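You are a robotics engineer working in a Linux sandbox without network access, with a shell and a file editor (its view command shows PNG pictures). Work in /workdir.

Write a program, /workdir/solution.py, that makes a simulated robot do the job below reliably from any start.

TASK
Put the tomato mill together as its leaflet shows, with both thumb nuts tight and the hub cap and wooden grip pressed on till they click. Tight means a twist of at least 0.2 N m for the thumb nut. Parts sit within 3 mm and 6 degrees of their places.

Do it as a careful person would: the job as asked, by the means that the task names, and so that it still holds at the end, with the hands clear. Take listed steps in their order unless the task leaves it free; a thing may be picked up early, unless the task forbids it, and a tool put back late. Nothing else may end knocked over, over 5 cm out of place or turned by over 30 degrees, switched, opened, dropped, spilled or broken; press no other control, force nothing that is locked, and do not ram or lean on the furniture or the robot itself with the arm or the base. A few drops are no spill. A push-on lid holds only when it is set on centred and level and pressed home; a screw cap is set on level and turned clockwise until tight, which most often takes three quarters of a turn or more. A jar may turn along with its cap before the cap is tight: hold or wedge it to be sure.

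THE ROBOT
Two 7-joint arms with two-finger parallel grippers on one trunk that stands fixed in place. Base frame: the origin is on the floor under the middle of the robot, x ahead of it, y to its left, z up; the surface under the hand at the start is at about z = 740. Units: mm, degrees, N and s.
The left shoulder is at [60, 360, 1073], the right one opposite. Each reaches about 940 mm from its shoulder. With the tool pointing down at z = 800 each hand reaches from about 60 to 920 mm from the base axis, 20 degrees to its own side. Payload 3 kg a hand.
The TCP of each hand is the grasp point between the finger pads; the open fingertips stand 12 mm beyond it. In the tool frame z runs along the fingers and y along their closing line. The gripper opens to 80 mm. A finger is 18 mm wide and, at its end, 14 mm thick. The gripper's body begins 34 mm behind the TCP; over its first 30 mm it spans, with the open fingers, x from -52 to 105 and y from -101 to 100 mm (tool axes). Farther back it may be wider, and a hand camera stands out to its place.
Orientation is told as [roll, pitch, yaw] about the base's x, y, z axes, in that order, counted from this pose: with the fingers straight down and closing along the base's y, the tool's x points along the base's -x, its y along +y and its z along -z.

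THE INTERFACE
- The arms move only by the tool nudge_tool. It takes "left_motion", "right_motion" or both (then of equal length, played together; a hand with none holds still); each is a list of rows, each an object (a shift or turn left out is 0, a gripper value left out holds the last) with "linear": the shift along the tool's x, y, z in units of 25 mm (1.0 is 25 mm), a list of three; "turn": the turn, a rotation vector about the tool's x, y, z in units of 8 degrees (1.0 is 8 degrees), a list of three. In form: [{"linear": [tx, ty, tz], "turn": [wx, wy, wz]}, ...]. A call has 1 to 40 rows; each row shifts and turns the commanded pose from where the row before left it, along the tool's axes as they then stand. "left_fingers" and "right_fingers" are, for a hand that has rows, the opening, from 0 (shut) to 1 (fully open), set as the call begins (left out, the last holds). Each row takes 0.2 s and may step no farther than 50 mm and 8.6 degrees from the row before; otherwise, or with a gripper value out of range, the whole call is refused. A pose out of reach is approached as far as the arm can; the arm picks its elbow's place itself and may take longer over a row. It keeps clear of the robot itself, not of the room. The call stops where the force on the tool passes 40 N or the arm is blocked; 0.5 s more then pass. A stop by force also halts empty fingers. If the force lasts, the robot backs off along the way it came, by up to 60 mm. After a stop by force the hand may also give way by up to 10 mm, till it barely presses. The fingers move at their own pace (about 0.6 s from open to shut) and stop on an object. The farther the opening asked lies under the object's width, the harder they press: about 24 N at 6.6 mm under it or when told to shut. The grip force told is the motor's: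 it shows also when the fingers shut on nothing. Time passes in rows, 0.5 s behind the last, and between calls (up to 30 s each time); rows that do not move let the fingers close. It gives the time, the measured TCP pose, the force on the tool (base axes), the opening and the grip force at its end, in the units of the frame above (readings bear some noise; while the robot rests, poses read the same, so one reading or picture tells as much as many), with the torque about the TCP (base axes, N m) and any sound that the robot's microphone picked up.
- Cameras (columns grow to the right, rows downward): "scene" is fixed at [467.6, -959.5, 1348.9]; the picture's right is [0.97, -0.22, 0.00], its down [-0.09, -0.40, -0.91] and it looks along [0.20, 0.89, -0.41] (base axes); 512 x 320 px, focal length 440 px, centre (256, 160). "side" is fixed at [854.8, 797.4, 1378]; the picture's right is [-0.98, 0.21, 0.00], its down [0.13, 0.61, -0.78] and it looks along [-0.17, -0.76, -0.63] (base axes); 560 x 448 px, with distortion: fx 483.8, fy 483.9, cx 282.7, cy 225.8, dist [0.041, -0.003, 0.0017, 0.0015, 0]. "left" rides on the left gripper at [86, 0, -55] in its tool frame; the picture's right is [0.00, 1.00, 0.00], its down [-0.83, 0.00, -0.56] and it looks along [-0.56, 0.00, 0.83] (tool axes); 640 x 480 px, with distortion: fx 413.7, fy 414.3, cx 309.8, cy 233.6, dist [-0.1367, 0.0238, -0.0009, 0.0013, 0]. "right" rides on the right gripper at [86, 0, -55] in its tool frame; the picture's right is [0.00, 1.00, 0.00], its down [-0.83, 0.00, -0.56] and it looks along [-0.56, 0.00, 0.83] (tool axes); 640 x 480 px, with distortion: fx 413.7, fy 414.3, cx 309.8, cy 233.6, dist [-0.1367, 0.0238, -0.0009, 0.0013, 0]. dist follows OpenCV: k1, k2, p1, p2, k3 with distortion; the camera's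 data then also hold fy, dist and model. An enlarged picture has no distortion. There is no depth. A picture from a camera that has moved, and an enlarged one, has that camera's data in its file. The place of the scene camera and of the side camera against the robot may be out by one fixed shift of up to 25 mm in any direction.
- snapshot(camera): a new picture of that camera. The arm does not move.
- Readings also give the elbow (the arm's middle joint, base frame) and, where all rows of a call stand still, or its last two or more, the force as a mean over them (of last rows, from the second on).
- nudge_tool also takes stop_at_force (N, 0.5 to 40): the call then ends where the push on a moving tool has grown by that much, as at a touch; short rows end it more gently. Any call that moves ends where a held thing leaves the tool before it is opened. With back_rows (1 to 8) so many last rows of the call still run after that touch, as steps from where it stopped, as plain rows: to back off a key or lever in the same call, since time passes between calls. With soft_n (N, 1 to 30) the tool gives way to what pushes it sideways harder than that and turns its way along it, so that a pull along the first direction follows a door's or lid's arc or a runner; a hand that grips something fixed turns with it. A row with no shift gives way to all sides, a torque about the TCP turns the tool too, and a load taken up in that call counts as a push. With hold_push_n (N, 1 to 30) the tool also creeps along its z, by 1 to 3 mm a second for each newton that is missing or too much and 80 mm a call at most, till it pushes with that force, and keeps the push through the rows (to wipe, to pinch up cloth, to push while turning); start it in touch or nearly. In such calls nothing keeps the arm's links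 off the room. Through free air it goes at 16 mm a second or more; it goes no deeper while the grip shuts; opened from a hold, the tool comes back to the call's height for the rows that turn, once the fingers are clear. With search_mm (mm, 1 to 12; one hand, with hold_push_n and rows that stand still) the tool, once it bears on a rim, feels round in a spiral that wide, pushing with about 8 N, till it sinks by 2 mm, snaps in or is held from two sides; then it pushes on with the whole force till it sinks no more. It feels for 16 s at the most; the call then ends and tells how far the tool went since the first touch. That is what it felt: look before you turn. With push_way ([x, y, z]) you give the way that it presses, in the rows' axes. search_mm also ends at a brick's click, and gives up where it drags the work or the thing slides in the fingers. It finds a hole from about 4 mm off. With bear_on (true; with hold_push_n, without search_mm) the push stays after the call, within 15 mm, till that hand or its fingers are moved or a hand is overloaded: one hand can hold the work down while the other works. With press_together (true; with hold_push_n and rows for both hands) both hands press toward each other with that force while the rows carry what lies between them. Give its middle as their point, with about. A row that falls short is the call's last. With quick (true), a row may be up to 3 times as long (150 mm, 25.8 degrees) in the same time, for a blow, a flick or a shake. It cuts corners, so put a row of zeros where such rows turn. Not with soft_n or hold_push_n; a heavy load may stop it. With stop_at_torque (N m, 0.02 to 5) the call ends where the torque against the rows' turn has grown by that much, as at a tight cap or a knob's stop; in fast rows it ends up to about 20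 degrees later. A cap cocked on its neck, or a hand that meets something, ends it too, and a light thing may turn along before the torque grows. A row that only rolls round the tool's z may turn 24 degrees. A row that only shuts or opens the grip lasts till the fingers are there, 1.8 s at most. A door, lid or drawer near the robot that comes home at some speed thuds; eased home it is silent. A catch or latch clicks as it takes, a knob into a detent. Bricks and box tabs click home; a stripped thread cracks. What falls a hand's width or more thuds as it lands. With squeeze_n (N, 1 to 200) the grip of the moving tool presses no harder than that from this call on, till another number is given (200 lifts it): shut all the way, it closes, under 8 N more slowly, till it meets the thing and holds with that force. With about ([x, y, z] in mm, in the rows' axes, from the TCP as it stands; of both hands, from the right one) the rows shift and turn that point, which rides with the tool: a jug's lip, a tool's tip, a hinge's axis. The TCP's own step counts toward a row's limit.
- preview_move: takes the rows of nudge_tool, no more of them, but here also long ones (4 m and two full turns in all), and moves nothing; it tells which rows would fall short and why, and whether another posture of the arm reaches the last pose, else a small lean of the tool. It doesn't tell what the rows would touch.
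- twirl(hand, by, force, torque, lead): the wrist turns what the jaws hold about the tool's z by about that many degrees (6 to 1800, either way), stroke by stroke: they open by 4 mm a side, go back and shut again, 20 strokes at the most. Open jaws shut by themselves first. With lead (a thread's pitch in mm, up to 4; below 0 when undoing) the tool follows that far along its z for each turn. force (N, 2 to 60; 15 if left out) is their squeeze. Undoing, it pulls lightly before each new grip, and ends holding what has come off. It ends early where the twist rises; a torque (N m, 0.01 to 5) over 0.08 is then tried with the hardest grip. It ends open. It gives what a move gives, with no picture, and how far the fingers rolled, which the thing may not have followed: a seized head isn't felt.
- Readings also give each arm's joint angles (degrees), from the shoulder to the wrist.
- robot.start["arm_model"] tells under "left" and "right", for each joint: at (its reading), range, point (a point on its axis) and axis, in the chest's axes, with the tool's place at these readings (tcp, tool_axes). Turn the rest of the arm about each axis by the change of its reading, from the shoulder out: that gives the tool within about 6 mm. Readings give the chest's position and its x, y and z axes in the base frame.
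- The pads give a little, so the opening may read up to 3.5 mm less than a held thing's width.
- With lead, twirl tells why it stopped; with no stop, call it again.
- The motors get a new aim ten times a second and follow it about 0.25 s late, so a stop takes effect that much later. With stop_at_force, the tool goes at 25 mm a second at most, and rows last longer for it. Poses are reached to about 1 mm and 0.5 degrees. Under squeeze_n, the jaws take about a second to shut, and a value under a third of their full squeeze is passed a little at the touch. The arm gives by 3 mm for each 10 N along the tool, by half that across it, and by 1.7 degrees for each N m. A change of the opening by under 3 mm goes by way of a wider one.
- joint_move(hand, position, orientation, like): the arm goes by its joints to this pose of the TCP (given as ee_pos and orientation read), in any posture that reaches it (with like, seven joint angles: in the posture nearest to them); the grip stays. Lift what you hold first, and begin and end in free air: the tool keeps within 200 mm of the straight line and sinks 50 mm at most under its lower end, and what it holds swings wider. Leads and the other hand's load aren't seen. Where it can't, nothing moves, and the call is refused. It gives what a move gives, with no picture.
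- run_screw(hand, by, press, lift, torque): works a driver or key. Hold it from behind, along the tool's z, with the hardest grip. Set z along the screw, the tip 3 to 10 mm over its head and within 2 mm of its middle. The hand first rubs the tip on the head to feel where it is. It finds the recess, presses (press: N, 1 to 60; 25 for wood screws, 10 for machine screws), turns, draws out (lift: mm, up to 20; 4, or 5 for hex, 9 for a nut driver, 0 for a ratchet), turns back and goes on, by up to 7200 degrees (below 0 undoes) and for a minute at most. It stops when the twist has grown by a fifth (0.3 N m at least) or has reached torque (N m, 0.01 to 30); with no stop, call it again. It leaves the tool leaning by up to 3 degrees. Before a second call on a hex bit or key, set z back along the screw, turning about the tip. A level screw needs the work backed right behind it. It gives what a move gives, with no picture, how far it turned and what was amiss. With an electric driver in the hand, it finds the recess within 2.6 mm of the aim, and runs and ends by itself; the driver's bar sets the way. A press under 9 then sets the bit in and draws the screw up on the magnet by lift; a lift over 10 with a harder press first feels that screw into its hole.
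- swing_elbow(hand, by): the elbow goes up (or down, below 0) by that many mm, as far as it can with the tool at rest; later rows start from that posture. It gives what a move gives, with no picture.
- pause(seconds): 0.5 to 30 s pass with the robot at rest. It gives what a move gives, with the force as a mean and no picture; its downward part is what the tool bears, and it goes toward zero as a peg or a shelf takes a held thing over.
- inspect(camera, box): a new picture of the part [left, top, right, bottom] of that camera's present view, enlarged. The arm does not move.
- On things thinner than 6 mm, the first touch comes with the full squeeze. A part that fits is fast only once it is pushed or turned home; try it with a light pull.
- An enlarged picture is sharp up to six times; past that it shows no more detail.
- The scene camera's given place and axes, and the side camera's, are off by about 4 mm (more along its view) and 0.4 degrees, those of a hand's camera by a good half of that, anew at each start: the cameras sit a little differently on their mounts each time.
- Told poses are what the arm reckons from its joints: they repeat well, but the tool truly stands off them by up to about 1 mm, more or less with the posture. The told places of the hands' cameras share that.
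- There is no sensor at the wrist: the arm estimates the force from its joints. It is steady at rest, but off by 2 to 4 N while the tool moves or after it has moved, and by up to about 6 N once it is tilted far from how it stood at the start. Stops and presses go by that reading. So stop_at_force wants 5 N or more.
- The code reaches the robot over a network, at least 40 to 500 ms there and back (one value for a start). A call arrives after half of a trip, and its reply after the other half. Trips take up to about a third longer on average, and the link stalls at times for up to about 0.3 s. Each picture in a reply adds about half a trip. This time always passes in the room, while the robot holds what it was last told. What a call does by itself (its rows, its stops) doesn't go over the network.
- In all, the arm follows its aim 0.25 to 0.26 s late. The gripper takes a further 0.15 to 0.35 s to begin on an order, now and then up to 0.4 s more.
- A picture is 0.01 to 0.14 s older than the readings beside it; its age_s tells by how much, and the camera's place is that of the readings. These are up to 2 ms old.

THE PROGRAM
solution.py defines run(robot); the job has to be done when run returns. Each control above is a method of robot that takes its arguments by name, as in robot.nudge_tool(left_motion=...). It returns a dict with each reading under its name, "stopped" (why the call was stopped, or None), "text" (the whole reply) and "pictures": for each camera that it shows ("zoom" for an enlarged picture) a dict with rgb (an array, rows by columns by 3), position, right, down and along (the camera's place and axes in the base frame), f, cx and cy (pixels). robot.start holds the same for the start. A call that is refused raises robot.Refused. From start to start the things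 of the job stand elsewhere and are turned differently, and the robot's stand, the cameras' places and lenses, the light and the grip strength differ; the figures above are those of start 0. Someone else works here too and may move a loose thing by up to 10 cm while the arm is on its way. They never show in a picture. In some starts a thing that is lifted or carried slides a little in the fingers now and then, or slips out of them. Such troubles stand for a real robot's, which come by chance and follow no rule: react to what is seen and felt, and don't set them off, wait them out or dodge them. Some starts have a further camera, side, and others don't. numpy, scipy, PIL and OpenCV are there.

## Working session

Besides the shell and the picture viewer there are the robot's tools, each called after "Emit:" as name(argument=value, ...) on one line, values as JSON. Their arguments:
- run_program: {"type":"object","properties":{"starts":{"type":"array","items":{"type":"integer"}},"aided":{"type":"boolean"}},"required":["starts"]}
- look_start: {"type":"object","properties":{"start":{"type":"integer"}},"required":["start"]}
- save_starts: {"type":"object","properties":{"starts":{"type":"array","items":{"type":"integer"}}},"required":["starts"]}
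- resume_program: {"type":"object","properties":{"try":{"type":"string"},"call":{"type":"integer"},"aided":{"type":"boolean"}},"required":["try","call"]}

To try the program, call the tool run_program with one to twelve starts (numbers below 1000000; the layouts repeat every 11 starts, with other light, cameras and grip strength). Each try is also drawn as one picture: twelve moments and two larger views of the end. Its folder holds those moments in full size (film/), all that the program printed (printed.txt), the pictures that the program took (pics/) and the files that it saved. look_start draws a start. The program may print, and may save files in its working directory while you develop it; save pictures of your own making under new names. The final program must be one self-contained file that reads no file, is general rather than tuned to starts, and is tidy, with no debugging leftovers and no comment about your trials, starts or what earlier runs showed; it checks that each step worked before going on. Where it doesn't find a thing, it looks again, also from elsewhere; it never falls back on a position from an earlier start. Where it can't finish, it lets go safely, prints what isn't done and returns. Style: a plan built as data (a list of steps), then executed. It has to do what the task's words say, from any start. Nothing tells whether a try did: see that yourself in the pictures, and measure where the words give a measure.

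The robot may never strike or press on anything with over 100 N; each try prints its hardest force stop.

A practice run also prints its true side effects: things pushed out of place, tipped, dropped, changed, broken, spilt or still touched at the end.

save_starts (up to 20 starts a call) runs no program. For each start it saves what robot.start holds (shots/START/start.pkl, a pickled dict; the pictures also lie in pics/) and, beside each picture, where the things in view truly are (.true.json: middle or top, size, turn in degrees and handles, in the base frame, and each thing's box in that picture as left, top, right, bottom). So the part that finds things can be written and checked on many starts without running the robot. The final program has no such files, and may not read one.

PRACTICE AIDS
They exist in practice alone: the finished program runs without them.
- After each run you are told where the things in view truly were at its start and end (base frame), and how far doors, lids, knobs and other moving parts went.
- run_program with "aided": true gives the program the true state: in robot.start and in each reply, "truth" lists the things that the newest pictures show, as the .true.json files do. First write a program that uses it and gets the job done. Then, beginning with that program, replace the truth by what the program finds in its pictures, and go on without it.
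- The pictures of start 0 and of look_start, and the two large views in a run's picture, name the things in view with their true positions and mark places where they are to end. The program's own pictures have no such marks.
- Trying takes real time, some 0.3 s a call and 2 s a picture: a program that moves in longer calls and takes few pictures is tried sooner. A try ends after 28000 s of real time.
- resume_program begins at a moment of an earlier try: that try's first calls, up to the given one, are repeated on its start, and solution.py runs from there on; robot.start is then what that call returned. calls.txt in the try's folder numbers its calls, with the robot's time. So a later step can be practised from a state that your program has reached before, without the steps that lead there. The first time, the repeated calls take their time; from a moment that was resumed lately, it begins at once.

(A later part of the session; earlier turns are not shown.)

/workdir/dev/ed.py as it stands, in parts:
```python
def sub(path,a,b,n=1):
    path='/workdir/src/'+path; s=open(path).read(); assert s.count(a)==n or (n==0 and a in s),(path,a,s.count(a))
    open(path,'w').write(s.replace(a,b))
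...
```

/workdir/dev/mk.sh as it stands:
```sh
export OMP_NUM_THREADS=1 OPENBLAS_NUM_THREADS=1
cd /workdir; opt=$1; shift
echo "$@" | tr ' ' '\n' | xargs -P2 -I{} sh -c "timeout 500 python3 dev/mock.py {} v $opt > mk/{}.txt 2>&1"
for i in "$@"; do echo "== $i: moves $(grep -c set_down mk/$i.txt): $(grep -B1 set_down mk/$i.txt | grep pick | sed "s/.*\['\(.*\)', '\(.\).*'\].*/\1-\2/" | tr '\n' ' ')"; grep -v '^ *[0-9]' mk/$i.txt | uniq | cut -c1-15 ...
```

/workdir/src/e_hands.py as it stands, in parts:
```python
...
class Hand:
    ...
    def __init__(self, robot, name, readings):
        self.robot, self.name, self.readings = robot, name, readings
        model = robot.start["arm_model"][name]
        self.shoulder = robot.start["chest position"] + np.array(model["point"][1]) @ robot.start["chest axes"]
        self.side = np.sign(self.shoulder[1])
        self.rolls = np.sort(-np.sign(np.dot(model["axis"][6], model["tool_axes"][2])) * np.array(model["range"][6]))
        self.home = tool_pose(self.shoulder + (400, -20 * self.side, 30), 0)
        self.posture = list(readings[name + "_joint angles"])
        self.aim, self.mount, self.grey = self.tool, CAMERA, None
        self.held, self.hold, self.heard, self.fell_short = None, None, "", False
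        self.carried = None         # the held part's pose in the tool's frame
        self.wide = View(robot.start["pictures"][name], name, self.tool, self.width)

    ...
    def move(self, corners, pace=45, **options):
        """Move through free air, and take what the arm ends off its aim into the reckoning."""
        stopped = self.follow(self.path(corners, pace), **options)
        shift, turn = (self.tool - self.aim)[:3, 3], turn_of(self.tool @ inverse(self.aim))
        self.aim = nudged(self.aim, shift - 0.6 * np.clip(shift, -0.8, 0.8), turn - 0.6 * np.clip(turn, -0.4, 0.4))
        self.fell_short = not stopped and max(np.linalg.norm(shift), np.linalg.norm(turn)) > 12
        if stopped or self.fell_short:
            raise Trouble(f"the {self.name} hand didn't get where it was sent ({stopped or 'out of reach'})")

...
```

```bash
cd /workdir; python3 - <<'E'
exec(open('dev/ed.py').read())
sub('e_hands.py','''        self.fell_short = not stopped and max(np.linalg.norm(shift), np.linalg.norm(turn)) > 12
        if stopped or self.fell_short:
''','''        self.cramped = "blocked" in stopped if stopped else max(np.linalg.norm(shift), np.linalg.norm(turn)) > 12
        if stopped or self.cramped:
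''')
sub('e_hands.py','fell_short','cramped',3)
E
grep -n "cramped" src/*.py; cat src/a_shapes.py src/b_models.py
```

```text
src/e_hands.py:47:        self.held, self.hold, self.heard, self.cramped = None, None, "", False
src/e_hands.py:64:        return self.cramped or abs(self.readings[self.name + "_joint angles"][0]) > 105
src/e_hands.py:149:        self.cramped = "blocked" in stopped if stopped else max(np.linalg.norm(shift), np.linalg.norm(turn)) > 12
src/e_hands.py:150:        if stopped or self.cramped:
src/e_hands.py:160:        self.aim, self.cramped = self.tool if reply["stopped"] else self.home, False
"""Put the tomato mill together.

The left hand builds the mill with its fingers pointing down. The right hand fetches what lies
beyond the left one's reach and watches each fit from the side. Parts are found by matching solid
models of them to the hand cameras' pictures. Units are mm, degrees and N; poses are 4 x 4 matrices.
"""
import functools
import itertools
from collections import Counter, namedtuple

import cv2
import numpy as np
from scipy import ndimage
from scipy.spatial import cKDTree
from scipy.spatial.transform import Rotation

# ---------------------------------------------------------------- poses

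X, Y, Z = np.eye(3)


def pose(at=(0, 0, 0), turn=(0, 0, 0)):
    """A pose from a place and a rotation vector in degrees."""
    T = np.eye(4)
    T[:3, :3] = cv2.Rodrigues(np.radians(np.asarray(turn, float)))[0]
    T[:3, 3] = at
    return T


def inverse(T):
    out = np.eye(4)
    out[:3, :3] = T[:3, :3].T
    out[:3, 3] = -T[:3, 3] @ T[:3, :3]
    return out


def apply(T, points):
    return np.asarray(points, float) @ T[:3, :3].T + T[:3, 3]


def nudged(T, shift=(0, 0, 0), turn=(0, 0, 0)):
    """T shifted along the base axes and turned about its own origin."""
    out = pose(turn=turn) @ T
    out[:3, 3] = T[:3, 3] + shift
    return out


def turn_of(R):
    return np.degrees(Rotation.from_matrix(R[:3, :3]).as_rotvec())


def slid_to(T, other):
    """T moved toward the other pose as far as a level slide and a turn about the vertical go."""
    return nudged(T, (other - T)[:3, 3] * (1, 1, 0), turn_of(other @ inverse(T)) * Z)


def heading(v):
    return float(np.degrees(np.arctan2(v[1], v[0])))


def towards(angle):
    return np.array([np.cos(np.radians(angle)), np.sin(np.radians(angle)), 0.0])


def wrap(angle, period=360):
    return (angle + period / 2) % period - period / 2


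def tilt_of(T):
    return float(np.degrees(np.arccos(np.clip(T[2, 2], -1, 1))))


def unit(v):
    return v / (np.linalg.norm(v, axis=-1, keepdims=True) + 1e-12)


def flat(v):
    return float(np.hypot(v[0], v[1]))


def few(points, count=40):
    return points[::len(points) // count + 1]


def dots(a, b):
    return np.einsum("...i,...i->...", a, b)


# ---------------------------------------------------------------- solid models


class Solid:
    """A regular section with the given radius at each height, drawn out along x and y by stretch."""

    def __init__(self, profile, sides=64, at=None, stretch=(0, 0), hollow=False, tone="steel"):
        self.r, self.z = np.array(profile, float).T
        self.sides, self.stretch, self.hollow, self.tone = sides, np.array(stretch, float), hollow, tone
        self.at = np.eye(4) if at is None else at
        self.back = inverse(self.at)

    def depth(self, points):
        p = apply(self.back, points)
        x, y = (np.maximum(np.abs(p[..., k]) - self.stretch[k], 0) for k in (0, 1))
        if self.sides == 4:
            out = np.maximum(x, y)
        elif self.sides == 6:
            out = np.maximum(x, 0.5 * x + 0.866 * y)
        else:
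            out = np.hypot(x, y)
        z = p[..., 2]
        return np.minimum(np.interp(z, self.z, self.r) - out, np.minimum(z - self.z[0], self.z[-1] - z))

    def mesh(self):
        """Rings of corners from the bottom's middle to the top's, and the normals of the faces between."""
        step = 2 * np.pi / self.sides
        angles = (np.arange(self.sides) + 0.5) * step
        ring = np.stack([np.cos(angles), np.sin(angles)], 1) / (np.cos(step / 2) if self.sides <= 6 else 1)
        r, z = np.r_[0, self.r, 0], np.r_[self.z[0], self.z, self.z[-1]]
        xy = r[:, None, None] * ring + np.sign(ring) * self.stretch * (r > 0)[:, None, None]
        corners = np.dstack([xy, np.repeat(z[:, None], self.sides, 1)])
        slope = unit(np.stack([np.diff(z), -np.diff(r)], 1))
        normals = np.dstack([np.outer(slope[:, 0], np.cos(angles + step / 2)),
                             np.outer(slope[:, 0], np.sin(angles + step / 2)),
                             np.repeat(slope[:, 1:], self.sides, 1)])
        return apply(self.at, corners), normals @ self.at[:3, :3].T * (-1 if self.hollow else 1)

    def edges(self, step):
        """Points on the mesh's edges, with their directions and the normals on either side."""
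        corners, normals = self.mesh()
        rows = []
        for k in range(1, len(corners) - 1):
            ring = np.vstack([corners[k], corners[k][:1]])
            run = np.r_[0, np.cumsum(np.linalg.norm(np.diff(ring, axis=0), axis=1))]
            s = np.arange(step / 2, run[-1], step)
            i = np.searchsorted(run, s) - 1
            way = unit(ring[i + 1] - ring[i])
            rows.append(np.stack([ring[i] + way * (s - run[i])[:, None], way, normals[k - 1, i], normals[k, i]], 1))
            rise = corners[k + 1] - corners[k]
            count = int(round(np.linalg.norm(rise[0]) / step)) if k < len(corners) - 2 else 0
            for share in (np.arange(count) + 0.5) / max(count, 1):
                rows.append(np.stack([corners[k] + share * rise, unit(rise), np.roll(normals[k], 1, 0), normals[k]], 1))
        return np.concatenate(rows)

    def skin(self, step):
        """Points strewn over the faces, with their normals."""
        corners, normals = self.mesh()
        a, b, c, d = corners[:-1], np.roll(corners, -1, 1)[:-1], corners[1:], np.roll(corners, -1, 1)[1:]
        area = np.linalg.norm(np.cross(d - a, c - b), axis=-1).ravel() / 2
        chance = np.random.default_rng(0)
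        count = int(area.sum() / step ** 2) + 4
        i = np.searchsorted(np.cumsum(area), (np.arange(count) + 0.5) / count * area.sum())
        a, b, c, d = (v.reshape(-1, 3)[i] for v in (a, b, c, d))
        s, t = chance.random((2, count, 1))
        return np.stack([(a + s * (b - a)) * (1 - t) + (c + s * (d - c)) * t, normals.reshape(-1, 3)[i]], 1)


def box(low, high, at=None, tone="steel"):
    low, high = np.array(low, float), np.array(high, float)
    half = (high - low) / 2
    r = min(half[:2])
    place = (np.eye(4) if at is None else at) @ pose((low + high) / 2)
    return Solid([(r, -half[2]), (r, half[2])], 4, place, half[:2] - r, tone=tone)


def bore(r, z0, z1, x=0.0, sides=64, tone="steel"):
    return Solid([(r, z0), (r, z1)], sides, pose((x, 0, 0)), hollow=True, tone=tone)


class Shape:
    """A body made of solids, less the hollow ones."""

    def __init__(self, solids, step=1.5):
        self.solids, self.step = solids, step
        rows = np.concatenate([s.edges(step) for s in solids])
        p, _, a, b = rows.transpose(1, 0, 2)
        crease = dots(a, b) < 0.8
        inside = sum(self.depth(p + 0.3 * (i * a + j * b)) > 0 for i in (1, -1) for j in (1, -1))
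        smooth = (self.depth(p + 0.3 * a) < 0) & (self.depth(p - 0.3 * a) > 0)
        keep = np.where(crease, inside % 2 == 1, smooth)
        self.lines, self.crease = rows[keep], crease[keep]
        skins = [s.skin(2 * step) for s in solids]
        tones = np.concatenate([[s.tone] * len(k) for s, k in zip(solids, skins)])
        p, n = np.concatenate(skins).transpose(1, 0, 2)
        keep = (self.depth(p + 0.3 * n) < 0) & (self.depth(p - 0.3 * n) > 0)
        self.skin, self.normals, self.tones = p[keep], n[keep], tones[keep]
        points = np.vstack([self.skin, self.lines[self.crease, 0]])
        self.low, self.high = points.min(0), points.max(0)
        self.middle = (self.low + self.high) / 2
        self.radius = float(np.linalg.norm(points - self.middle, axis=1).max())
        order = np.argsort(-np.linalg.norm(points - self.middle, axis=1))
        self.cloud = points[order][np.unique(np.round(points[order] / 5), axis=0, return_index=True)[1]]

    def depth(self, points):
        """About how far each point lies inside (below 0: outside)."""
        depth = np.max([s.depth(points) for s in self.solids if not s.hollow], 0)
        for s in self.solids:
            if s.hollow:
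                depth = np.minimum(depth, -s.depth(points))
        return depth

    def bottom(self, T):
        """The height of the lowest point in the pose T."""
        return float((self.lines[:, 0] @ T[2, :3]).min() + T[2, 3])

    def outline(self, eye):
        """The edges that face the eye, as points and directions."""
        p, way, a, b = self.lines.transpose(1, 0, 2)
        front_a, front_b = dots(eye - p, a) > 0, dots(eye - p, b) > 0
        keep = (front_a != front_b) | self.crease
        return p[keep], way[keep]

    def hides(self, points, eye):
        """Which of the points this body hides from the eye."""
        way = unit(eye - points) + 1e-9
        a, b = (self.low - points) / way, (self.high - points) / way
        near = np.maximum(np.minimum(a, b).max(1), 1.2)
        far = np.minimum(np.maximum(a, b).min(1), np.linalg.norm(eye - points, axis=1))
        hidden = np.zeros(len(points), bool)
        counts = np.maximum(np.ceil((far - near) / 1.8), 0).astype(int)
        ray = np.repeat(np.arange(len(points)), counts)
        along = near[ray] + 1.8 * (np.arange(len(ray)) - np.repeat(np.cumsum(counts) - counts, counts))
        if len(ray):
            hidden[ray[self.depth(points[ray] + along[:, None] * way[ray]) > 0.25]] = True
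        return hidden


POST = 78.0        # the posts' distance from the mill's axis
CRANK = 48.0       # the crank pin's distance from the axis
BLADES = [pose(turn=angle * Z) @ pose((0, 6.3, 9), 46 * X) for angle in (30.5, 150.5, 270.5)]       # of the spindle


def post(x):
    return Solid([(8, 18), (8, 123), (4, 123), (4, 173), (3.2, 173.5), (2.9, 176)], at=pose((x, 0, 0)))


SHAPES = {
    "stand": Shape([Solid([(8, 4), (8, 16), (6, 18)], stretch=(87, 49.5), tone="red"), Solid([(20, 0), (20, 4)]),
                    Solid([(47.3, 18), (47.3, 22)], tone="red"), bore(43, 18, 22, tone="red"),
                    post(POST), post(-POST)], 1.5),
    "cup": Shape([Solid([(41, 0), (41, 52)], tone="white"), bore(38, 3, 52)], 3),
    "bowl": Shape([Solid([(44, 0), (44, 7), (63, 50)]), box((-91, -12, 45), (91, 12, 50)),
                   Solid([(34, 0), (34, 3), (41, 3), (41, 7), (60, 50)], hollow=True),
                   bore(5, 45, 50, POST), bore(5, 45, 50, -POST)], 2.5),
    "sieve": Shape([Solid([(40, 0), (40, 3), (6, 3), (6, 16), (4.5, 21)])], 2),
    "spindle": Shape([Solid([(11.3, 0), (12, 14), (12, 25)], tone="black"), Solid([(7, 25), (7, 80.5), (6, 81.5)]),
                      Solid([(5.1, 81.5), (5.1, 92), (4.1, 94)], 6), Solid([(3, 94), (3, 100), (2, 102)]),
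                      *[box((10.5, -10, -1.7), (36, 10, 1.7), blade, "black") for blade in BLADES],
                      bore(6.5, 0, 19, tone="black")], 1.2),
    "sleeve": Shape([Solid([(9.45, 0), (9.45, 22)], tone="black"), bore(4.5, 0, 22, tone="black")], 1),
    "spring": Shape([Solid([(10.1, 0), (10.1, 40.6)], tone="wire"), bore(8.3, 0, 41, tone="wire")], 1),
    "bridge": Shape([box((-91, -14, 0), (91, 14, 12), tone="red"), bore(7.8, 0, 12, tone="red"),
                     bore(4.9, 0, 12, POST, tone="red"), bore(4.9, 0, 12, -POST, tone="red")], 2),
    "nut": Shape([Solid([(8, 0), (8, 4.4), (13.5, 4.4), (13.5, 13.8)], tone="brass"),
                  bore(4.4, 0, 14, tone="brass")], 1),
    "crank": Shape([Solid([(12.3, 0), (12.3, 12)]), box((8, -6.5, 0), (56, 6.5, 12)), bore(5.4, 0, 12, sides=6),
                    Solid([(4, 12), (4, 26), (3, 28)], at=pose((CRANK, 0, 0)))], 1),
    "cap": Shape([Solid([(10.3, 0), (10.3, 11.2), (9.6, 12.8), (5, 13.7), (1, 14)], tone="red"),
                  bore(3.3, 0, 9, tone="red")], 1),
    "grip": Shape([Solid([(12.5, 0), (12.5, 31.5), (11.05, 34.6), (1, 35.6)], tone="wood"),
                   bore(4.3, 0, 18, tone="wood")], 1),
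}

# Edges of the finger on the tool's +y side, measured from its pad's face.
FINGER_EDGES = np.array([
    [(8.4, 13.4, 9.35), (8.3, 1.5, 9.45)], [(8.68, 14.44, 7.0), (9.02, 14.23, -5.8)],
    [(8.35, 9.36, 8.5), (8.7, 9.35, 0.0)], [(8.6, 7.98, -6.76), (-7.4, 8.0, -6.77)],
    [(-8.4, 0.7, -6.2), (-8.06, 7.4, -6.57)], [(-8.8, 8.5, -7.6), (-10.3, 16.3, -21.5)],
    [(9.0, 16.1, -7.4), (10.0, 22.0, -17.0)]])
FINGER = Shape([box((-9.5, 0, -7), (9.5, 15, 12)),
                box((-11, 0, -26), (11, 8.5, 1), pose((0, 7.3, -6.5), (30, 0, 0))),
                box((-11.5, 15.5, -40), (11.5, 28, -22))], 3)
# What the hand takes up besides its fingers: body, plug, camera with its bracket, wrist and cable.
PALM = Shape([box((-24, -101, -60), (24, 101, -34)), box((-32, -102, -112), (32, 102, -42)),
              box((-53, -30, -85), (-24, 30, -39)), box((70, -16, -85), (108, 16, -44)),
              box((24, -16, -105), (90, 16, -62)), Solid([(52, -330), (52, -105)]),
              box((-25, 0, -165), (25, 92, -112), pose(turn=(0, 0, -45)))], 4)
# The underside of a ball as thick as the forearm.
BALL = np.array([apply(pose(turn=slope * towards(angle)), -54 * Z)
                 for slope, step in ((0, 360), (28, 60), (60, 30)) for angle in range(0, 360, step)])
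```

```bash
cd /workdir; awk 'length>120' src/*.py; wc -l src/*.py; export OMP_NUM_THREADS=1 OPENBLAS_NUM_THREADS=1; cat dev/build.sh; sh dev/mk.sh slip 4 7 2>&1 | tail -30
```

```text
   224 src/a_shapes.py
    55 src/b_models.py
   270 src/c_vision.py
    97 src/d_search.py
   185 src/e_hands.py
   215 src/f_parts.py
   191 src/g_bench.py
   273 src/h_planning.py
   758 src/i_job.py
  2268 total
cd /workdir; cat src/[a-z]_*.py > solution.py
if [ "$1" != final ]; then
echo "_TRACED='carry_out survey pick set_down drag bring_on watch line_up lower= confirm let_go screw_on press_on lift= true_up askew= twist= shove seek_on_table seek_on_guide take_lookout= gap='.split()" >> solution.py
cat dev/wrap.py >> solution.py; [ -n "$1" ] && echo "$1" >> solution.py; fi
python3 -c "import ast;ast.parse(open('solution.py').read())"
== 4: moves 8: bridge-l sieve-r spindle-r spring-r crank-r grip-r 
   ** slip sieve [871. -63. 740.] 1.0
   ** slip bridge [ 683. -124.  754.] 0.0
   !! dropped bridge 8.5
   !! hand right hits bridge 2.7 [ 608. -119.  772.]
   ** slip crank [649.   2. 752.] 0.0
START 4 time 1079 calls 574 pics 145 cpu 36 fitted 13
== 7: moves 10: spindle-r nut-r sieve-r spindle-r spring-r nut-l grip-r 
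   ** slip bridge [679.  44. 754.] 0.0
   !! dropped bridge 8.1
   !! hand right hits bridge 2.8 [ 682. -138.  772.]
   ** slip nut [585.  77. 754.] -1.0
   !! dropped nut 2.1
START 7 time 1078 calls 584 pics 143 cpu 64 fitted 13
```

```bash
cd /workdir; sh dev/build.sh final; cp solution.py /tmp/final_v1.py; md5sum solution.py; wc solution.py; sed -n 1,40p solution.py; cat src/i_job.py
```

```text
6b6c0d354f72bb229c8740c1d29e3627  solution.py
  2268  14762 120207 solution.py
"""Put the tomato mill together.

The left hand builds the mill with its fingers pointing down. The right hand fetches what lies
beyond the left one's reach and watches each fit from the side. Parts are found by matching solid
models of them to the hand cameras' pictures. Units are mm, degrees and N; poses are 4 x 4 matrices.
"""
import functools
import itertools
from collections import Counter, namedtuple

import cv2
import numpy as np
from scipy import ndimage
from scipy.spatial import cKDTree
from scipy.spatial.transform import Rotation

# ---------------------------------------------------------------- poses

X, Y, Z = np.eye(3)


def pose(at=(0, 0, 0), turn=(0, 0, 0)):
    """A pose from a place and a rotation vector in degrees."""
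    T = np.eye(4)
    T[:3, :3] = cv2.Rodrigues(np.radians(np.asarray(turn, float)))[0]
    T[:3, 3] = at
    return T


def inverse(T):
    out = np.eye(4)
    out[:3, :3] = T[:3, :3].T
    out[:3, 3] = -T[:3, 3] @ T[:3, :3]
    return out


def apply(T, points):
    return np.asarray(points, float) @ T[:3, :3].T + T[:3, 3]




# ---------------------------------------------------------------- the job

# A part goes on its guide, at a place in the guide's frame. It first meets the mill entry mm above that
# place and is let go drop mm above it. A long part halts on its way down, to be seen on both posts.
# Where a part catches, it is rubbed round and twisted by so many degrees.
Fitting = namedtuple("Fitting", "action kind guide at entry drop halt twist", defaults=(0, 0, 0))
# A part that can turn is set straight by pinching it where it belongs: at this place in the stand's
# frame, along a line at this angle to the posts' line, where it is so wide.
Pinch = namedtuple("Pinch", "action kind at line width")
Slide = namedtuple("Slide", "action kind")
PLAN = [
    Slide("draw_near", "stand"),
    Fitting("set_in", "cup", "stand", (0, 0, 18), entry=4),
    Fitting("set_in", "bowl", "stand", (0, 0, 78), entry=53, halt=43, twist=0.6),
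    Fitting("set_in", "sieve", "bowl", (0, 0, 3), entry=20),
    Fitting("set_in", "spindle", "sieve", (0, 0, 3), entry=28),
    Fitting("set_in", "sleeve", "stand", (POST, 0, 128), entry=48),
    Fitting("set_in", "sleeve", "stand", (-POST, 0, 128), entry=48),
    Fitting("set_in", "spring", "spindle", (0, 0, 24), entry=78, drop=9),
    Fitting("set_in", "bridge", "stand", (0, 0, 150), entry=36, halt=18, twist=0.6),
    Fitting("screw_on", "nut", "stand", (POST, 0, 162), entry=14, drop=7),
    Fitting("screw_on", "nut", "stand", (-POST, 0, 162), entry=14, drop=7),
    Pinch("true_up", "spindle", (0, 0, 179), line=120, width=10.2),
    Fitting("set_in", "crank", "spindle", (0, 0, 81.5), entry=21, twist=7),
    Fitting("press_on", "grip", "crank", (CRANK, 0, 12), entry=16),
    Pinch("true_up", "crank", (CRANK, 0, 206), line=90, width=24.5),
    Fitting("press_on", "cap", "spindle", (0, 0, 94), entry=8),     # last, since it levels the crank
]
TRIES = 8           # for each step
TIGHT = 0.2         # N m
PITCH = 1.25        # of the posts' thread
# Where the hands look from: over the near half of the table, and then down on its far half.
SURVEYS = [[(side, tool_pose((640, y, 1040), 0, (0, 8, 0))) for side, y in ((0, 300), (0, 130), (1, -20), (1, -190))],
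           [(side, tool_pose((x, y, 1030), yaw, (0, -30, 0)))
            for side, x, y, yaw in ((0, 810, 340, -175), (0, 790, 130, -180), (1, 760, 0, 190), (1, 790, -200, 180))]]


class Job:
    def __init__(self, robot):
        readings = dict(robot.start)
        self.hands = self.left, self.right = [Hand(robot, name, readings) for name in ("left", "right")]
        self.bench, self.troubles = Bench(), (Trouble, robot.Refused)

    # ------------------------------------------------------------ moving and looking

    def other(self, hand):
        return self.right if hand is self.left else self.left

    def travel(self, hand, goal, opening=None):
        """Bring the hand over the goal."""
        options = {} if opening is None else {hand.name + "_fingers": min(opening / 80, 1.0)}
        for _ in range(2):
            if hand.twisted:
                hand.untwist()
            poses = route(hand, goal, self.bench.relief([hand.held]))
            if options and hand.aim[2, 3] < poses[0][2, 3] - 20:
                hand.move(poses[:1])
            hand.move(poses, 25 if hand.held else 45, **options)
            if not hand.twisted:
                break

    def park(self, hand):
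        if np.linalg.norm((hand.aim - hand.home)[:3, 3]) > 30:
            self.travel(hand, hand.home, 80)

    def take_lookout(self, hand, targets, bodies, beside=False):
        """Bring an empty hand to where it sees the targets; tells whether it could."""
        relief = self.bench.relief([self.other(hand).held], np.vstack([points for points, _ in targets]))
        for tool in lookouts(hand, self.other(hand), targets, bodies, relief, beside)[:6]:
            poses = route(hand, tool, relief)
            if hand.can_follow(poses[:-1:3] + [poses[-1], tool]):
                self.travel(hand, tool, 80)
                hand.move([tool])
                return True
        return False

    def look(self, hand, points=None):
        view = hand.look(points)
        view.blockers = self.other(hand).bodies()
        return view

    def look_round(self, hand):
        gone = self.bench.recheck([self.look(hand)], 230)
        if gone:
            raise Trouble("the " + " and the ".join(part.kind for part in gone) + " can't be seen where last found")

    def look_close(self, hand, part):
        views, T = [self.look(hand, part.points())], part.pose
        result = self.bench.either_way(part, views, self.bench.refit(part, views))
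        if not result.good and (result.quality < 0.3 or flat((result.pose - T)[:3, 3]) > 3):
            part.lose(T)
            raise Trouble(f"the {part.kind} can't be seen where last found")
        self.bench.put(part, result.pose)
        if result.pose[:3, 2] @ T[:3, 2] < 0:
            raise Trouble(f"the {part.kind} lies the other way up")

    def see_held(self, hand, view):
        """Find how the part sits in the fingers; it may have slid down or swung in them."""
        part = hand.held
        sag = 1.5 if hand.hold.grasp.width < 6 else 0.6
        spread = (1, sag * 0.6, 3, sag, 2.5, 1.5 if part.period else 0)

        def fit_after(slid, swung):
            T = raised(hand.tool @ pose(turn=swung * Y) @ hand.carried, -slid)
            result = fit([(part.shape, T)], [view], spread, self.bench.bodies([part]), (4, 1.5, 1), hand.tool)
            return result._replace(edges=result.edges - 0.006 * (slid + abs(swung)))

        result = best_fit(fit_after(slid, 0) for slid in (0, 5, 10))
        if result.quality < 0.45:
            swings = itertools.product((0, 5), (-18, -12, -6, 6, 12, 18))
            result = best_fit([result, *itertools.starmap(fit_after, swings)])
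        if result.quality > 0.3:
            hand.carried = inverse(hand.tool) @ part.fit_turn(result.pose, [view], self.bench.bodies([part]))
        return result.quality > 0.25

    # ------------------------------------------------------------ finding the parts

    def calibrate(self, hand, views):
        hand.grey = np.mean([table_grey(view) for view in views], 0)
        mount, found = find_mount(views)
        hand.mount = mount if found > 0.65 else CAMERA
        for view in views:
            view.grey = hand.grey
            view.mount_at(hand.mount)

    def survey(self, step):
        """Look the table over from above; look closer, and again from elsewhere, while a part is missing."""
        bench, views = self.bench, []
        for stops in SURVEYS:
            for side, goal in stops:
                hand = self.hands[side]
                self.park(self.other(hand))
                self.travel(hand, goal, 80)
                views.append(self.look(hand))
            for hand in self.hands:
                if hand.grey is None:
                    self.calibrate(hand, [view for view in views if view.hand == hand.name])
            bench.recheck(views)
            sweeps = [Sweep(views, *AREA, cell) for cell in (1.5, 3)]
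            if bench.table is None:
                bench.search(sweeps)
            if bench.table is None and len(bench.known()) > 5:
                bench.read_table(views[:4])
            for part in bench.missing():
                self.track_down(part, sweeps, step)
            if not bench.missing():
                break
        if not bench.mapped and len(bench.known()) > 5:
            bench.read_table(views[:4])

    def track_down(self, part, sweeps, step):
        """Take a close look at the places where a missing part may be, its guide among them."""
        bench, looks, places = self.bench, [], []
        if part is bench.stand:
            for sighting in bench.sightings(part, sweeps, part.rest_poses())[:1]:
                if sighting.fit.quality > 0.33:
                    bench.put(part, sighting.fit.pose)
        elif bench.stand.pose is not None:
            for merit, _, result in bench.sightings(part, sweeps, part.rest_poses() + part.rest_poses(PLATE)):
                place = apply(result.pose, part.shape.middle)
                if merit > 0.42 and len(looks) < 3 and all(flat(place - other) > 25 for other in places):
                    places.append(place)
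                    looks.append((merit, functools.partial(self.seek_on_table, part, result.pose, sweeps[0].views)))
            if part.kind == step.kind and isinstance(step, Fitting):
                looks.append((0.65, functools.partial(self.seek_on_guide, part, step)))
        found = []
        for _, seek in sorted(looks, key=lambda look: -look[0]):
            if not any(result.quality > 0.52 for result in found):
                found += filter(None, [seek()])
        if found:
            part.pose = best_fit(found).pose

    def seek_on_table(self, part, T, views=()):
        """The fit of a part that a close look finds at about the pose T; other views help to tell how it lies."""
        points = part.points(T)
        for hand in sorted(self.hands, key=lambda hand: flat(T[:3, 3] - hand.shoulder)):
            self.park(self.other(hand))
            if self.take_lookout(hand, [(few(points), [])], self.bench.bodies([part])):
                view = self.look(hand, np.vstack([points - 20, points + 20]))
                result = self.bench.turned_best(part, [view], T)
                if result.quality < 0.55 or part.perched(T):
                    result = self.bench.search_about(part, [view, *views], result.pose)
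                return self.bench.either_way(part, [view], result) if result.good else part.lose(T)

    def seek_on_guide(self, part, step):
        """The fit of a part that a close look finds on its guide."""
        views, _ = self.views_of(step, part, self.seat(step, height=step.entry / 2), self.face_seat(step, part))
        angles = range(0, part.period, 10) if part.period in (120, 360) else [0]
        result = best_fit(self.fit_on_guide(step, part, views, angle) for angle in angles)
        crown = result.pose[2, 3] + 0.6 * part.shape.high[2]
        top = fit([(part.shape, result.pose)], views, [0.5] * 6, self.bench.mill_bodies(), (1.5, 1),
                  near=lambda points: points[:, 2] > crown)
        return result if result.good and top.good else None

    # ------------------------------------------------------------ picking up and putting down

    def pick(self, part, hold):
        hand, grasp, part.pose = hold.hand, hold.grasp, hold.start
        self.park(self.other(hand))
        self.travel(hand, raised(backed(hold.tool), 27), grasp.opening)
        self.look_round(hand)
        hand.move([raised(backed(part.pose @ grasp.pose), 27)])
        self.look_close(hand, part)
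        tool = part.pose @ grasp.pose
        hand.move([raised(backed(tool), 27), raised(backed(tool), 8)], 12)
        hand.feel(backed(tool), 9, 5) or hand.feel(tool, 9, 5)
        if np.linalg.norm((hand.aim - tool)[:3, 3]) > 2.5:
            hand.move([backed(hand.aim)], 10)
            raise Trouble(f"the fingers met something on their way to the {part.kind}")
        hand.fingers(0)
        if abs((closed := hand.width) - grasp.width) > 3:
            hand.fingers(grasp.opening)
            hand.move([backed(hand.aim)], 10)
            part.lose(part.pose)
            raise Trouble(f"the fingers closed to {closed} mm on the {part.kind}")
        hand.held, hand.hold, hand.carried = part, hold, inverse(grasp.pose)
        part.clicked = part.idles = False
        if not self.lift(hand):
            self.let_go(hand)
            raise Trouble(f"the {part.kind} is stuck")
        self.see_held(hand, self.look(hand, part.points(hand.tool @ hand.carried)))

    def lift(self, hand):
        """Lift the held part off the table, or ease it off the mill; tells whether it came free."""
        points = hand.held.points(hand.tool @ hand.carried)
        rise = max(-Relief(self.bench.mill_points()).gap(points, 2), 0) + 14
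        top = raised(hand.aim, rise)
        for _ in range(3):
            if not hand.feel(top, 14, 4):
                return True
            hand.rub(raised(hand.aim, 1), 1.2, 1)
        return False

    def let_go(self, hand):
        """Open the fingers and draw them back; the part is taken to stay where it is."""
        part, hand.held = hand.held, None
        part.pose = hand.tool @ hand.carried
        hand.fingers(hand.hold.grasp.opening)
        hand.move([backed(hand.aim), raised(backed(hand.aim), 27)], 10)

    def free_spot(self, hand):
        """A spot for the held part, where it stands the right way up if that can be done."""
        part = hand.held
        places = Places(self.bench, Room(self.bench, part), self.left, NOTHING, True)
        hold = Hold(0, hand, hand.hold.grasp._replace(pose=inverse(hand.carried)), None, hand.aim, set())
        for rank in range(len(part.rests)):
            if (spot := places.best(hold, rank)).cost < np.inf:
                return spot
        raise Trouble(f"there is no free spot for the {part.kind}")

    def set_down(self, hand, spot):
        part, (_, tool, settled, tumbles) = hand.held, spot.release
        touch = TABLE - part.shape.bottom(tool @ hand.carried)
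        tool = raised(tool, max(touch, 0) if tumbles else touch)
        self.travel(hand, raised(tool, 12))
        hand.move([raised(tool, 12)], 20)
        if hand.feel(raised(tool, 0 if tumbles else -10)):
            hand.feel(raised(hand.aim, 0.5), 20)
        elif not tumbles:
            raise Trouble(f"the {part.kind} didn't meet the table")
        self.let_go(hand)
        part.pose = settled

    def gets_there(self, hand, tool):
        easy = hand.strain(tool) == 0 and tilt_of(tool) > 150
        return easy or hand.can_follow([raised(hand.aim, max(HIGH - hand.aim[2, 3], 0)),
                                        raised(backed(tool), HIGH - tool[2, 3]), backed(tool), tool])
< truncated lines 312-505 >
...es; tells whether it got there."""
        hand, rubs, last = self.left, 0, np.inf
        for _ in range(3 if step.halt else 8):
            hand.feel(raised(goal, 0 if step.kind == "spring" else -2.5))
            short = hand.tool[2, 3] - goal[2, 3]
            rubs, last = rubs + 1 if last - short < 2 else 0, short
            if short < (3.5 if step.action == "press_on" else 1.8) or "snap" in hand.heard:
                return True
            if rubs > 1:
                break
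            hand.rub(nudged(goal, (short - 2.5) * self.seat(step)[:3, 2]), 1.5 + 0.6 * rubs, step.twist)
        return False

    def bring_on(self, step):
        """Carry the step's part over its seat and lower it there; the left hand still holds it."""
        hand, angle = self.left, self.fetch(step)
        part, hover, hand.heard = hand.held, step.entry - step.drop + 7, ""
        goal = lambda height=0: self.seat(step, angle, step.drop + height)
        over = goal(hover + 6) @ inverse(hand.carried)
        self.travel(hand, over)
        hand.move([over], 12)
        watchers, size = self.watch(step, part) if part.shape.radius > 55 else [hand], part.shape.radius
        for attempt in range(6):
            grip = inverse(self.line_up(step, watchers))
            above, beside = self.gap(part, hand.tool @ inverse(grip), goal())
            if -4 < above < (4.5 if step.action == "press_on" else 2 + 0.02 * size) and beside < 2.7 + 0.02 * size:
                return watchers
            tool = goal() @ grip
            if attempt == 5 or np.linalg.norm(lean_of(tool) - lean_of(over)) > 12 or hand.strain(tool) == np.inf:
                break
            height = hover if attempt == 3 else min(above + 3, hover)
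            if attempt:
                hand.feel(raised(hand.aim, max(tool[2, 3] + height - hand.aim[2, 3], 1)), 12)
                hand.aim = hand.tool
            hand.move([goal(height) @ grip], 4)
            if attempt == 0:
                hand.move([goal(height - 3) @ grip], 2)
            halt = step.halt if height > step.halt + 7 else 0
            if not self.lower(step, goal(halt) @ grip) and len(watchers) == 1:
                watchers = self.watch(step, part)
            if "snap" in hand.heard:
                return watchers
        raise Trouble(f"the {part.kind} doesn't go home")

    def fit_on_guide(self, step, part, views, angle):
        """The best fit of the part, so turned, at its seat or caught anywhere above it."""
        spread, others = (1.5, 1.5, 2, 1.5, 1.5, 4 if part.period else 0), self.bench.mill_bodies()
        poses = [raised(self.settled(step, angle), height) for height in range(0, step.entry + 5, 5)]
        results = [fit([(part.shape, T)], views, spread, others, (3.5, 1.2, 0.8)) for T in poses]
        result = max(results, key=lambda result: result.quality + 0.08 * (result is results[0]))
        return result._replace(pose=part.fit_turn(result.pose, views, others))

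    def sits(self, step, part, T, slack=0):
        """Whether the part, in the pose T, is at the step's seat or at most slack mm above."""
        T = part.turned_over(T) if part.flips and T[2, 2] < 0 else T
        above, beside = self.gap(part, T, self.settled(step, self.turn_on_mill(T)))
        slack += 6 if part.kind == "spring" else 2.6 + 0.02 * part.shape.radius       # a spring's coils look alike
        return -4 < above < slack and beside < (6 if part.clicked else 3.5)

    def turn_on_mill(self, T):
        return heading(T[:3, 0]) - heading(self.bench.mill[:3, 0])

    def lying_on(self, step, slack=0):
        """The loose part that is already at this step's seat, if there is one."""
        return next((part for part in self.bench.loose()
                     if part.kind == step.kind and self.sits(step, part, part.pose, slack)), None)

    def confirm(self, step, part, watchers):
        """See that the part, let go, sits in its place, and note it as fitted."""
        turns = part.period and not step.halt       # what sits on both posts can't turn
        angle, part.pose = self.turn_on_mill(part.pose) if turns else 0, None
        views, _ = self.views_of(step, part, self.seat(step, angle), watchers)
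        result = self.fit_on_guide(step, part, views, angle)
        if result.quality < 0.25 or not self.sits(step, part, result.pose):
            raise Trouble(f"the {part.kind} isn't seen sitting in its place")
        T = self.settled(step, wrap(self.turn_on_mill(result.pose), part.period) if turns else 0)
        part.pose, part.fitted = nudged(T, (result.pose - T)[:3, 3] * (1, 1, 0)), True

    def face_seat(self, step, part):
        """Bring the empty left hand to where it sees the step's seat; tells the hands that see it."""
        self.park(self.right)
        if not self.take_lookout(self.left, [(few(part.points(self.seat(step))), [])], self.bench.mill_bodies()):
            raise Trouble(f"there is no view of the {part.kind}'s place")
        return [self.left]

    # ------------------------------------------------------------ the steps

    def plan_drag(self):
        """How to slide the stand, by its ring, till the left hand can work upright over both posts.

        Tells the tool's pose, the shift, the space that is swept and the loose parts that lie in it.
        """
        hand, stand, relief = self.left, self.bench.stand, self.bench.relief()
        posts = apply(stand.pose, [(POST, 0, 0), (-POST, 0, 0)]) - hand.shoulder
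        if max(flat(post) for post in posts) < 784:
            return None, np.zeros(3), stand.points(), []
        options = []
        for angle in heading(-posts.mean(0)) + np.arange(-48, 49, 12):
            way = towards(angle)
            far = next(far for far in range(5, 302) if far > 300 or max(flat(post + far * way) for post in posts) < 774)
            swept = np.vstack([stand.points() + way * share * far for share in np.linspace(0, 1, 6)])
            tree = cKDTree(swept[:, :2])
            others = [part for part in self.bench.loose() if tree.query(part.points()[:, :2])[0].min() < 9]
            if tree.query(self.bench.clutter[:, :2])[0].min(initial=np.inf) > 9:
                for flip in (90, -90):
                    tool = tool_pose(stand.pose[:3, 3] + 45.1 * way + 31 * Z, angle + flip)
                    cost = awkwardness(hand, raised(tool, 5), 18, relief) + far
                    options.append((cost + toll(others) / 2, tool, far * way, swept, others))
        best = min(options, key=lambda option: option[0], default=[np.inf])
        if best[0] == np.inf:
            raise Trouble("the stand can't be slid nearer")
        return best[1:]

    def walled_in(self, part):
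        """Whether the growing mill will keep the hands from a part that they can get at now."""
        if flat(part.middle() - self.bench.mill[:3, 3] - self.bench.slide) > 110 + 1.1 * part.shape.radius:
            return False
        rooms = (Room(self.bench, part, self.bench.loose([part]), later) for later in (False, True))
        now, later = (min((hold.cost for hand in self.hands for hold in room.holds(hand, part.pose)), default=1e3)
                      for room in rooms)
        return later > now + 40

    def draw_near(self, _):
        """Bring the stand within the left hand's reach, and clear away what the mill would wall in."""
        for _ in range(8):
            tool, self.bench.slide, swept, others = self.plan_drag()
            others += [part for part in self.bench.loose() if not others and self.walled_in(part)]
            if others:
                self.shift(others[0], swept, anywhere=True)
            elif tool is not None:
                self.drag(inverse(self.bench.stand.pose) @ tool, self.bench.slide)
            else:
                return
        raise Trouble("the stand doesn't come near enough")

    def drag(self, grasp, way):
        hand, stand = self.left, self.bench.stand
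        self.park(self.right)
        self.travel(hand, raised(stand.pose @ grasp, 60), 22)
        self.look_round(hand)
        hand.move([raised(stand.pose @ grasp, 60)])
        self.look_close(hand, stand)
        tool = stand.pose @ grasp
        hand.move([raised(tool, 60), raised(tool, 10)], 15)
        hand.feel(raised(tool, -6))
        if abs(hand.tool[2, 3] - tool[2, 3]) < 3:
            hand.feel(raised(hand.aim, 0.8), 20)
            hand.fingers(0)
            if 2 < hand.width < 7:
                hand.feel(nudged(hand.aim, way), 25, 4)
            hand.fingers(22)
        self.bench.put(stand, nudged(stand.pose, (hand.tool - tool)[:3, 3] * (1, 1, 0)))
        hand.move([raised(hand.aim, 60)], 15)
        self.travel(hand, hand.aim, 80)
        result = self.bench.turned_best(stand, [self.look(hand)], stand.pose, (0, -4, 4))
        if not result.good:
            stand.pose = None
            raise Trouble("the stand can't be seen where it was slid to")
        self.bench.put(stand, result.pose)

    def set_in(self, step):
        if part := self.lying_on(step):
            watchers = self.face_seat(step, part)
        else:
            watchers, part = self.bring_on(step), self.left.held
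            self.let_go(self.left)
        self.confirm(step, part, watchers)

    def press_on(self, step):
        hand = self.left
        if (part := self.lying_on(step)) and part.clicked:
            return self.confirm(step, part, self.face_seat(step, part))
        watchers, part = self.bring_on(step), hand.held
        for force in (12, 20, 30):
            if "snap" not in hand.heard:
                hand.feel(raised(hand.aim, -12), force, 1.5)
        part.clicked = "snap" in hand.heard
        if not part.clicked:
            raise Trouble(f"the {part.kind} doesn't click")
        self.let_go(hand)
        self.confirm(step, part, watchers)

    def screw_on(self, step):
        hand = self.left
        if (part := self.lying_on(step, step.drop)) and not part.idles:
            self.park(self.right)
            over = tool_pose(self.seat(step)[:3, 3] + 60 * Z, -40)
            self.travel(hand, over, NUT + SPARE)
            hand.move([over])
            self.views_of(step, part, part.pose, [hand])
        else:
            self.bring_on(step)
            part, hand.held = hand.held, None
            part.pose = hand.tool @ hand.carried
            hand.fingers(NUT + 8)
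            self.park(self.right)
        part.idles = not self.run_down(self.seat(step)[:3, 3], part.pose[2, 3])
        hand.move([raised(hand.aim, 45)], 10)
        if part.idles:
            part.pose = None
            raise Trouble("the nut doesn't get tight")
        self.confirm(step, part, [hand])

    def run_down(self, seat, height):
        """Turn the nut that stands at this height down to its seat; tells whether it got tight."""
        hand = self.left
        for _ in range(5):
            hand.move([tool_pose((*seat[:2], max(height, seat[2]) + 15), yaw_of(hand.aim))], 4)
            reply = hand.call("twirl", hand=hand.name, by=1800, force=25, torque=TIGHT + 0.15, lead=PITCH)
            hand.aim, height = hand.tool, height - PITCH * reply["fingers rolled"] / 360
            if reply["stopped"] or height < seat[2] - 1.5:
                self.twist(seat + 15 * Z, TIGHT + 0.35)       # as tight as the pads can make it
                if self.twist(seat + 15 * Z, TIGHT):
                    return True
        return False

    def twist(self, at, torque):
        """Twist a nut clockwise with the hardest grip; tells whether it resists with this torque."""
        hand = self.left
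        hand.move([tool_pose(at, 20)], 4)
        hand.fingers(0)
        gripped = abs(hand.width - NUT) < 3
        resists = gripped and hand.follow([nudged(hand.aim, turn=-angle * Z) for angle in range(4, 68, 4)],
                                          stop_at_torque=torque)
        hand.fingers(NUT + SPARE)
        return "torque" in (resists or "")

    def true_up(self, step):
        hand, part = self.left, self.bench.fitted(step.kind)
        place = lambda: tool_pose(apply(self.bench.mill, step.at), heading(self.bench.mill[:3, 0]) + step.line - 90)
        self.park(self.right)
        self.travel(hand, raised(place(), 45), step.width + SPARE + 6)
        hand.move([raised(place(), 45)])
        turn, tool = self.askew(part), place()
        hand.move([raised(tool, 30)], 8)
        if not hand.feel(tool, 8, 3):
            hand.fingers(0)
            if abs(hand.width - step.width) < 2:
                part.pose = nudged(part.pose, turn=-turn * Z)
            hand.fingers(step.width + SPARE)
        hand.move([raised(tool, 45)], 10)
        if abs(self.askew(part)) > 5:
            raise Trouble(f"the {part.kind} doesn't stay straight")

    def askew(self, part):
        """By how many degrees a part on the mill is seen to be turned from where it belongs."""
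        view = self.look(self.left, part.points())
        result = self.bench.refit(self.bench.stand, [view])
        if result.edges < 0.28:
            raise Trouble("the mill can't be seen where last found")
        self.bench.put(self.bench.stand, result.pose)
        self.refit_rider(part, view)
        return wrap(self.turn_on_mill(part.pose), part.period)

    # ------------------------------------------------------------ carrying the plan out

    def clear_hands(self):
        """Put what the hands hold on the table; a part that is stuck on the mill is left there."""
        if not self.right.held:
            self.park(self.right)
        for hand in self.hands:
            if hand.held and self.lift(hand):
                self.park(self.other(hand))
                self.set_down(hand, self.free_spot(hand))
            elif hand.held:
                self.let_go(hand)

    def carry_out(self, step):
        """Do a step, taking stock anew after each trouble; tells whether it got done."""
        for attempt in range(TRIES):
            try:
                if attempt or self.bench.table is None:
                    self.clear_hands()
                    self.survey(step)
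                if self.bench.stand.pose is None or self.bench.table is None:
                    raise Trouble("the stand can't be found")
                getattr(self, step.action)(step)
                return True
            except self.troubles as trouble:
                print(f"{step.kind}: {trouble}")
        return False

    def finish(self):
        """Leave the hands empty and clear of the table."""
        for action in (self.clear_hands, lambda: self.park(self.right), lambda: self.park(self.left)):
            try:
                action()
            except self.troubles as trouble:
                print(trouble)


def run(robot):
    job = Job(robot)
    undone = list(itertools.dropwhile(job.carry_out, PLAN))
    job.finish()
    print("Not done: " + ", ".join(step.kind for step in undone) if undone else "The mill is put together.")
```

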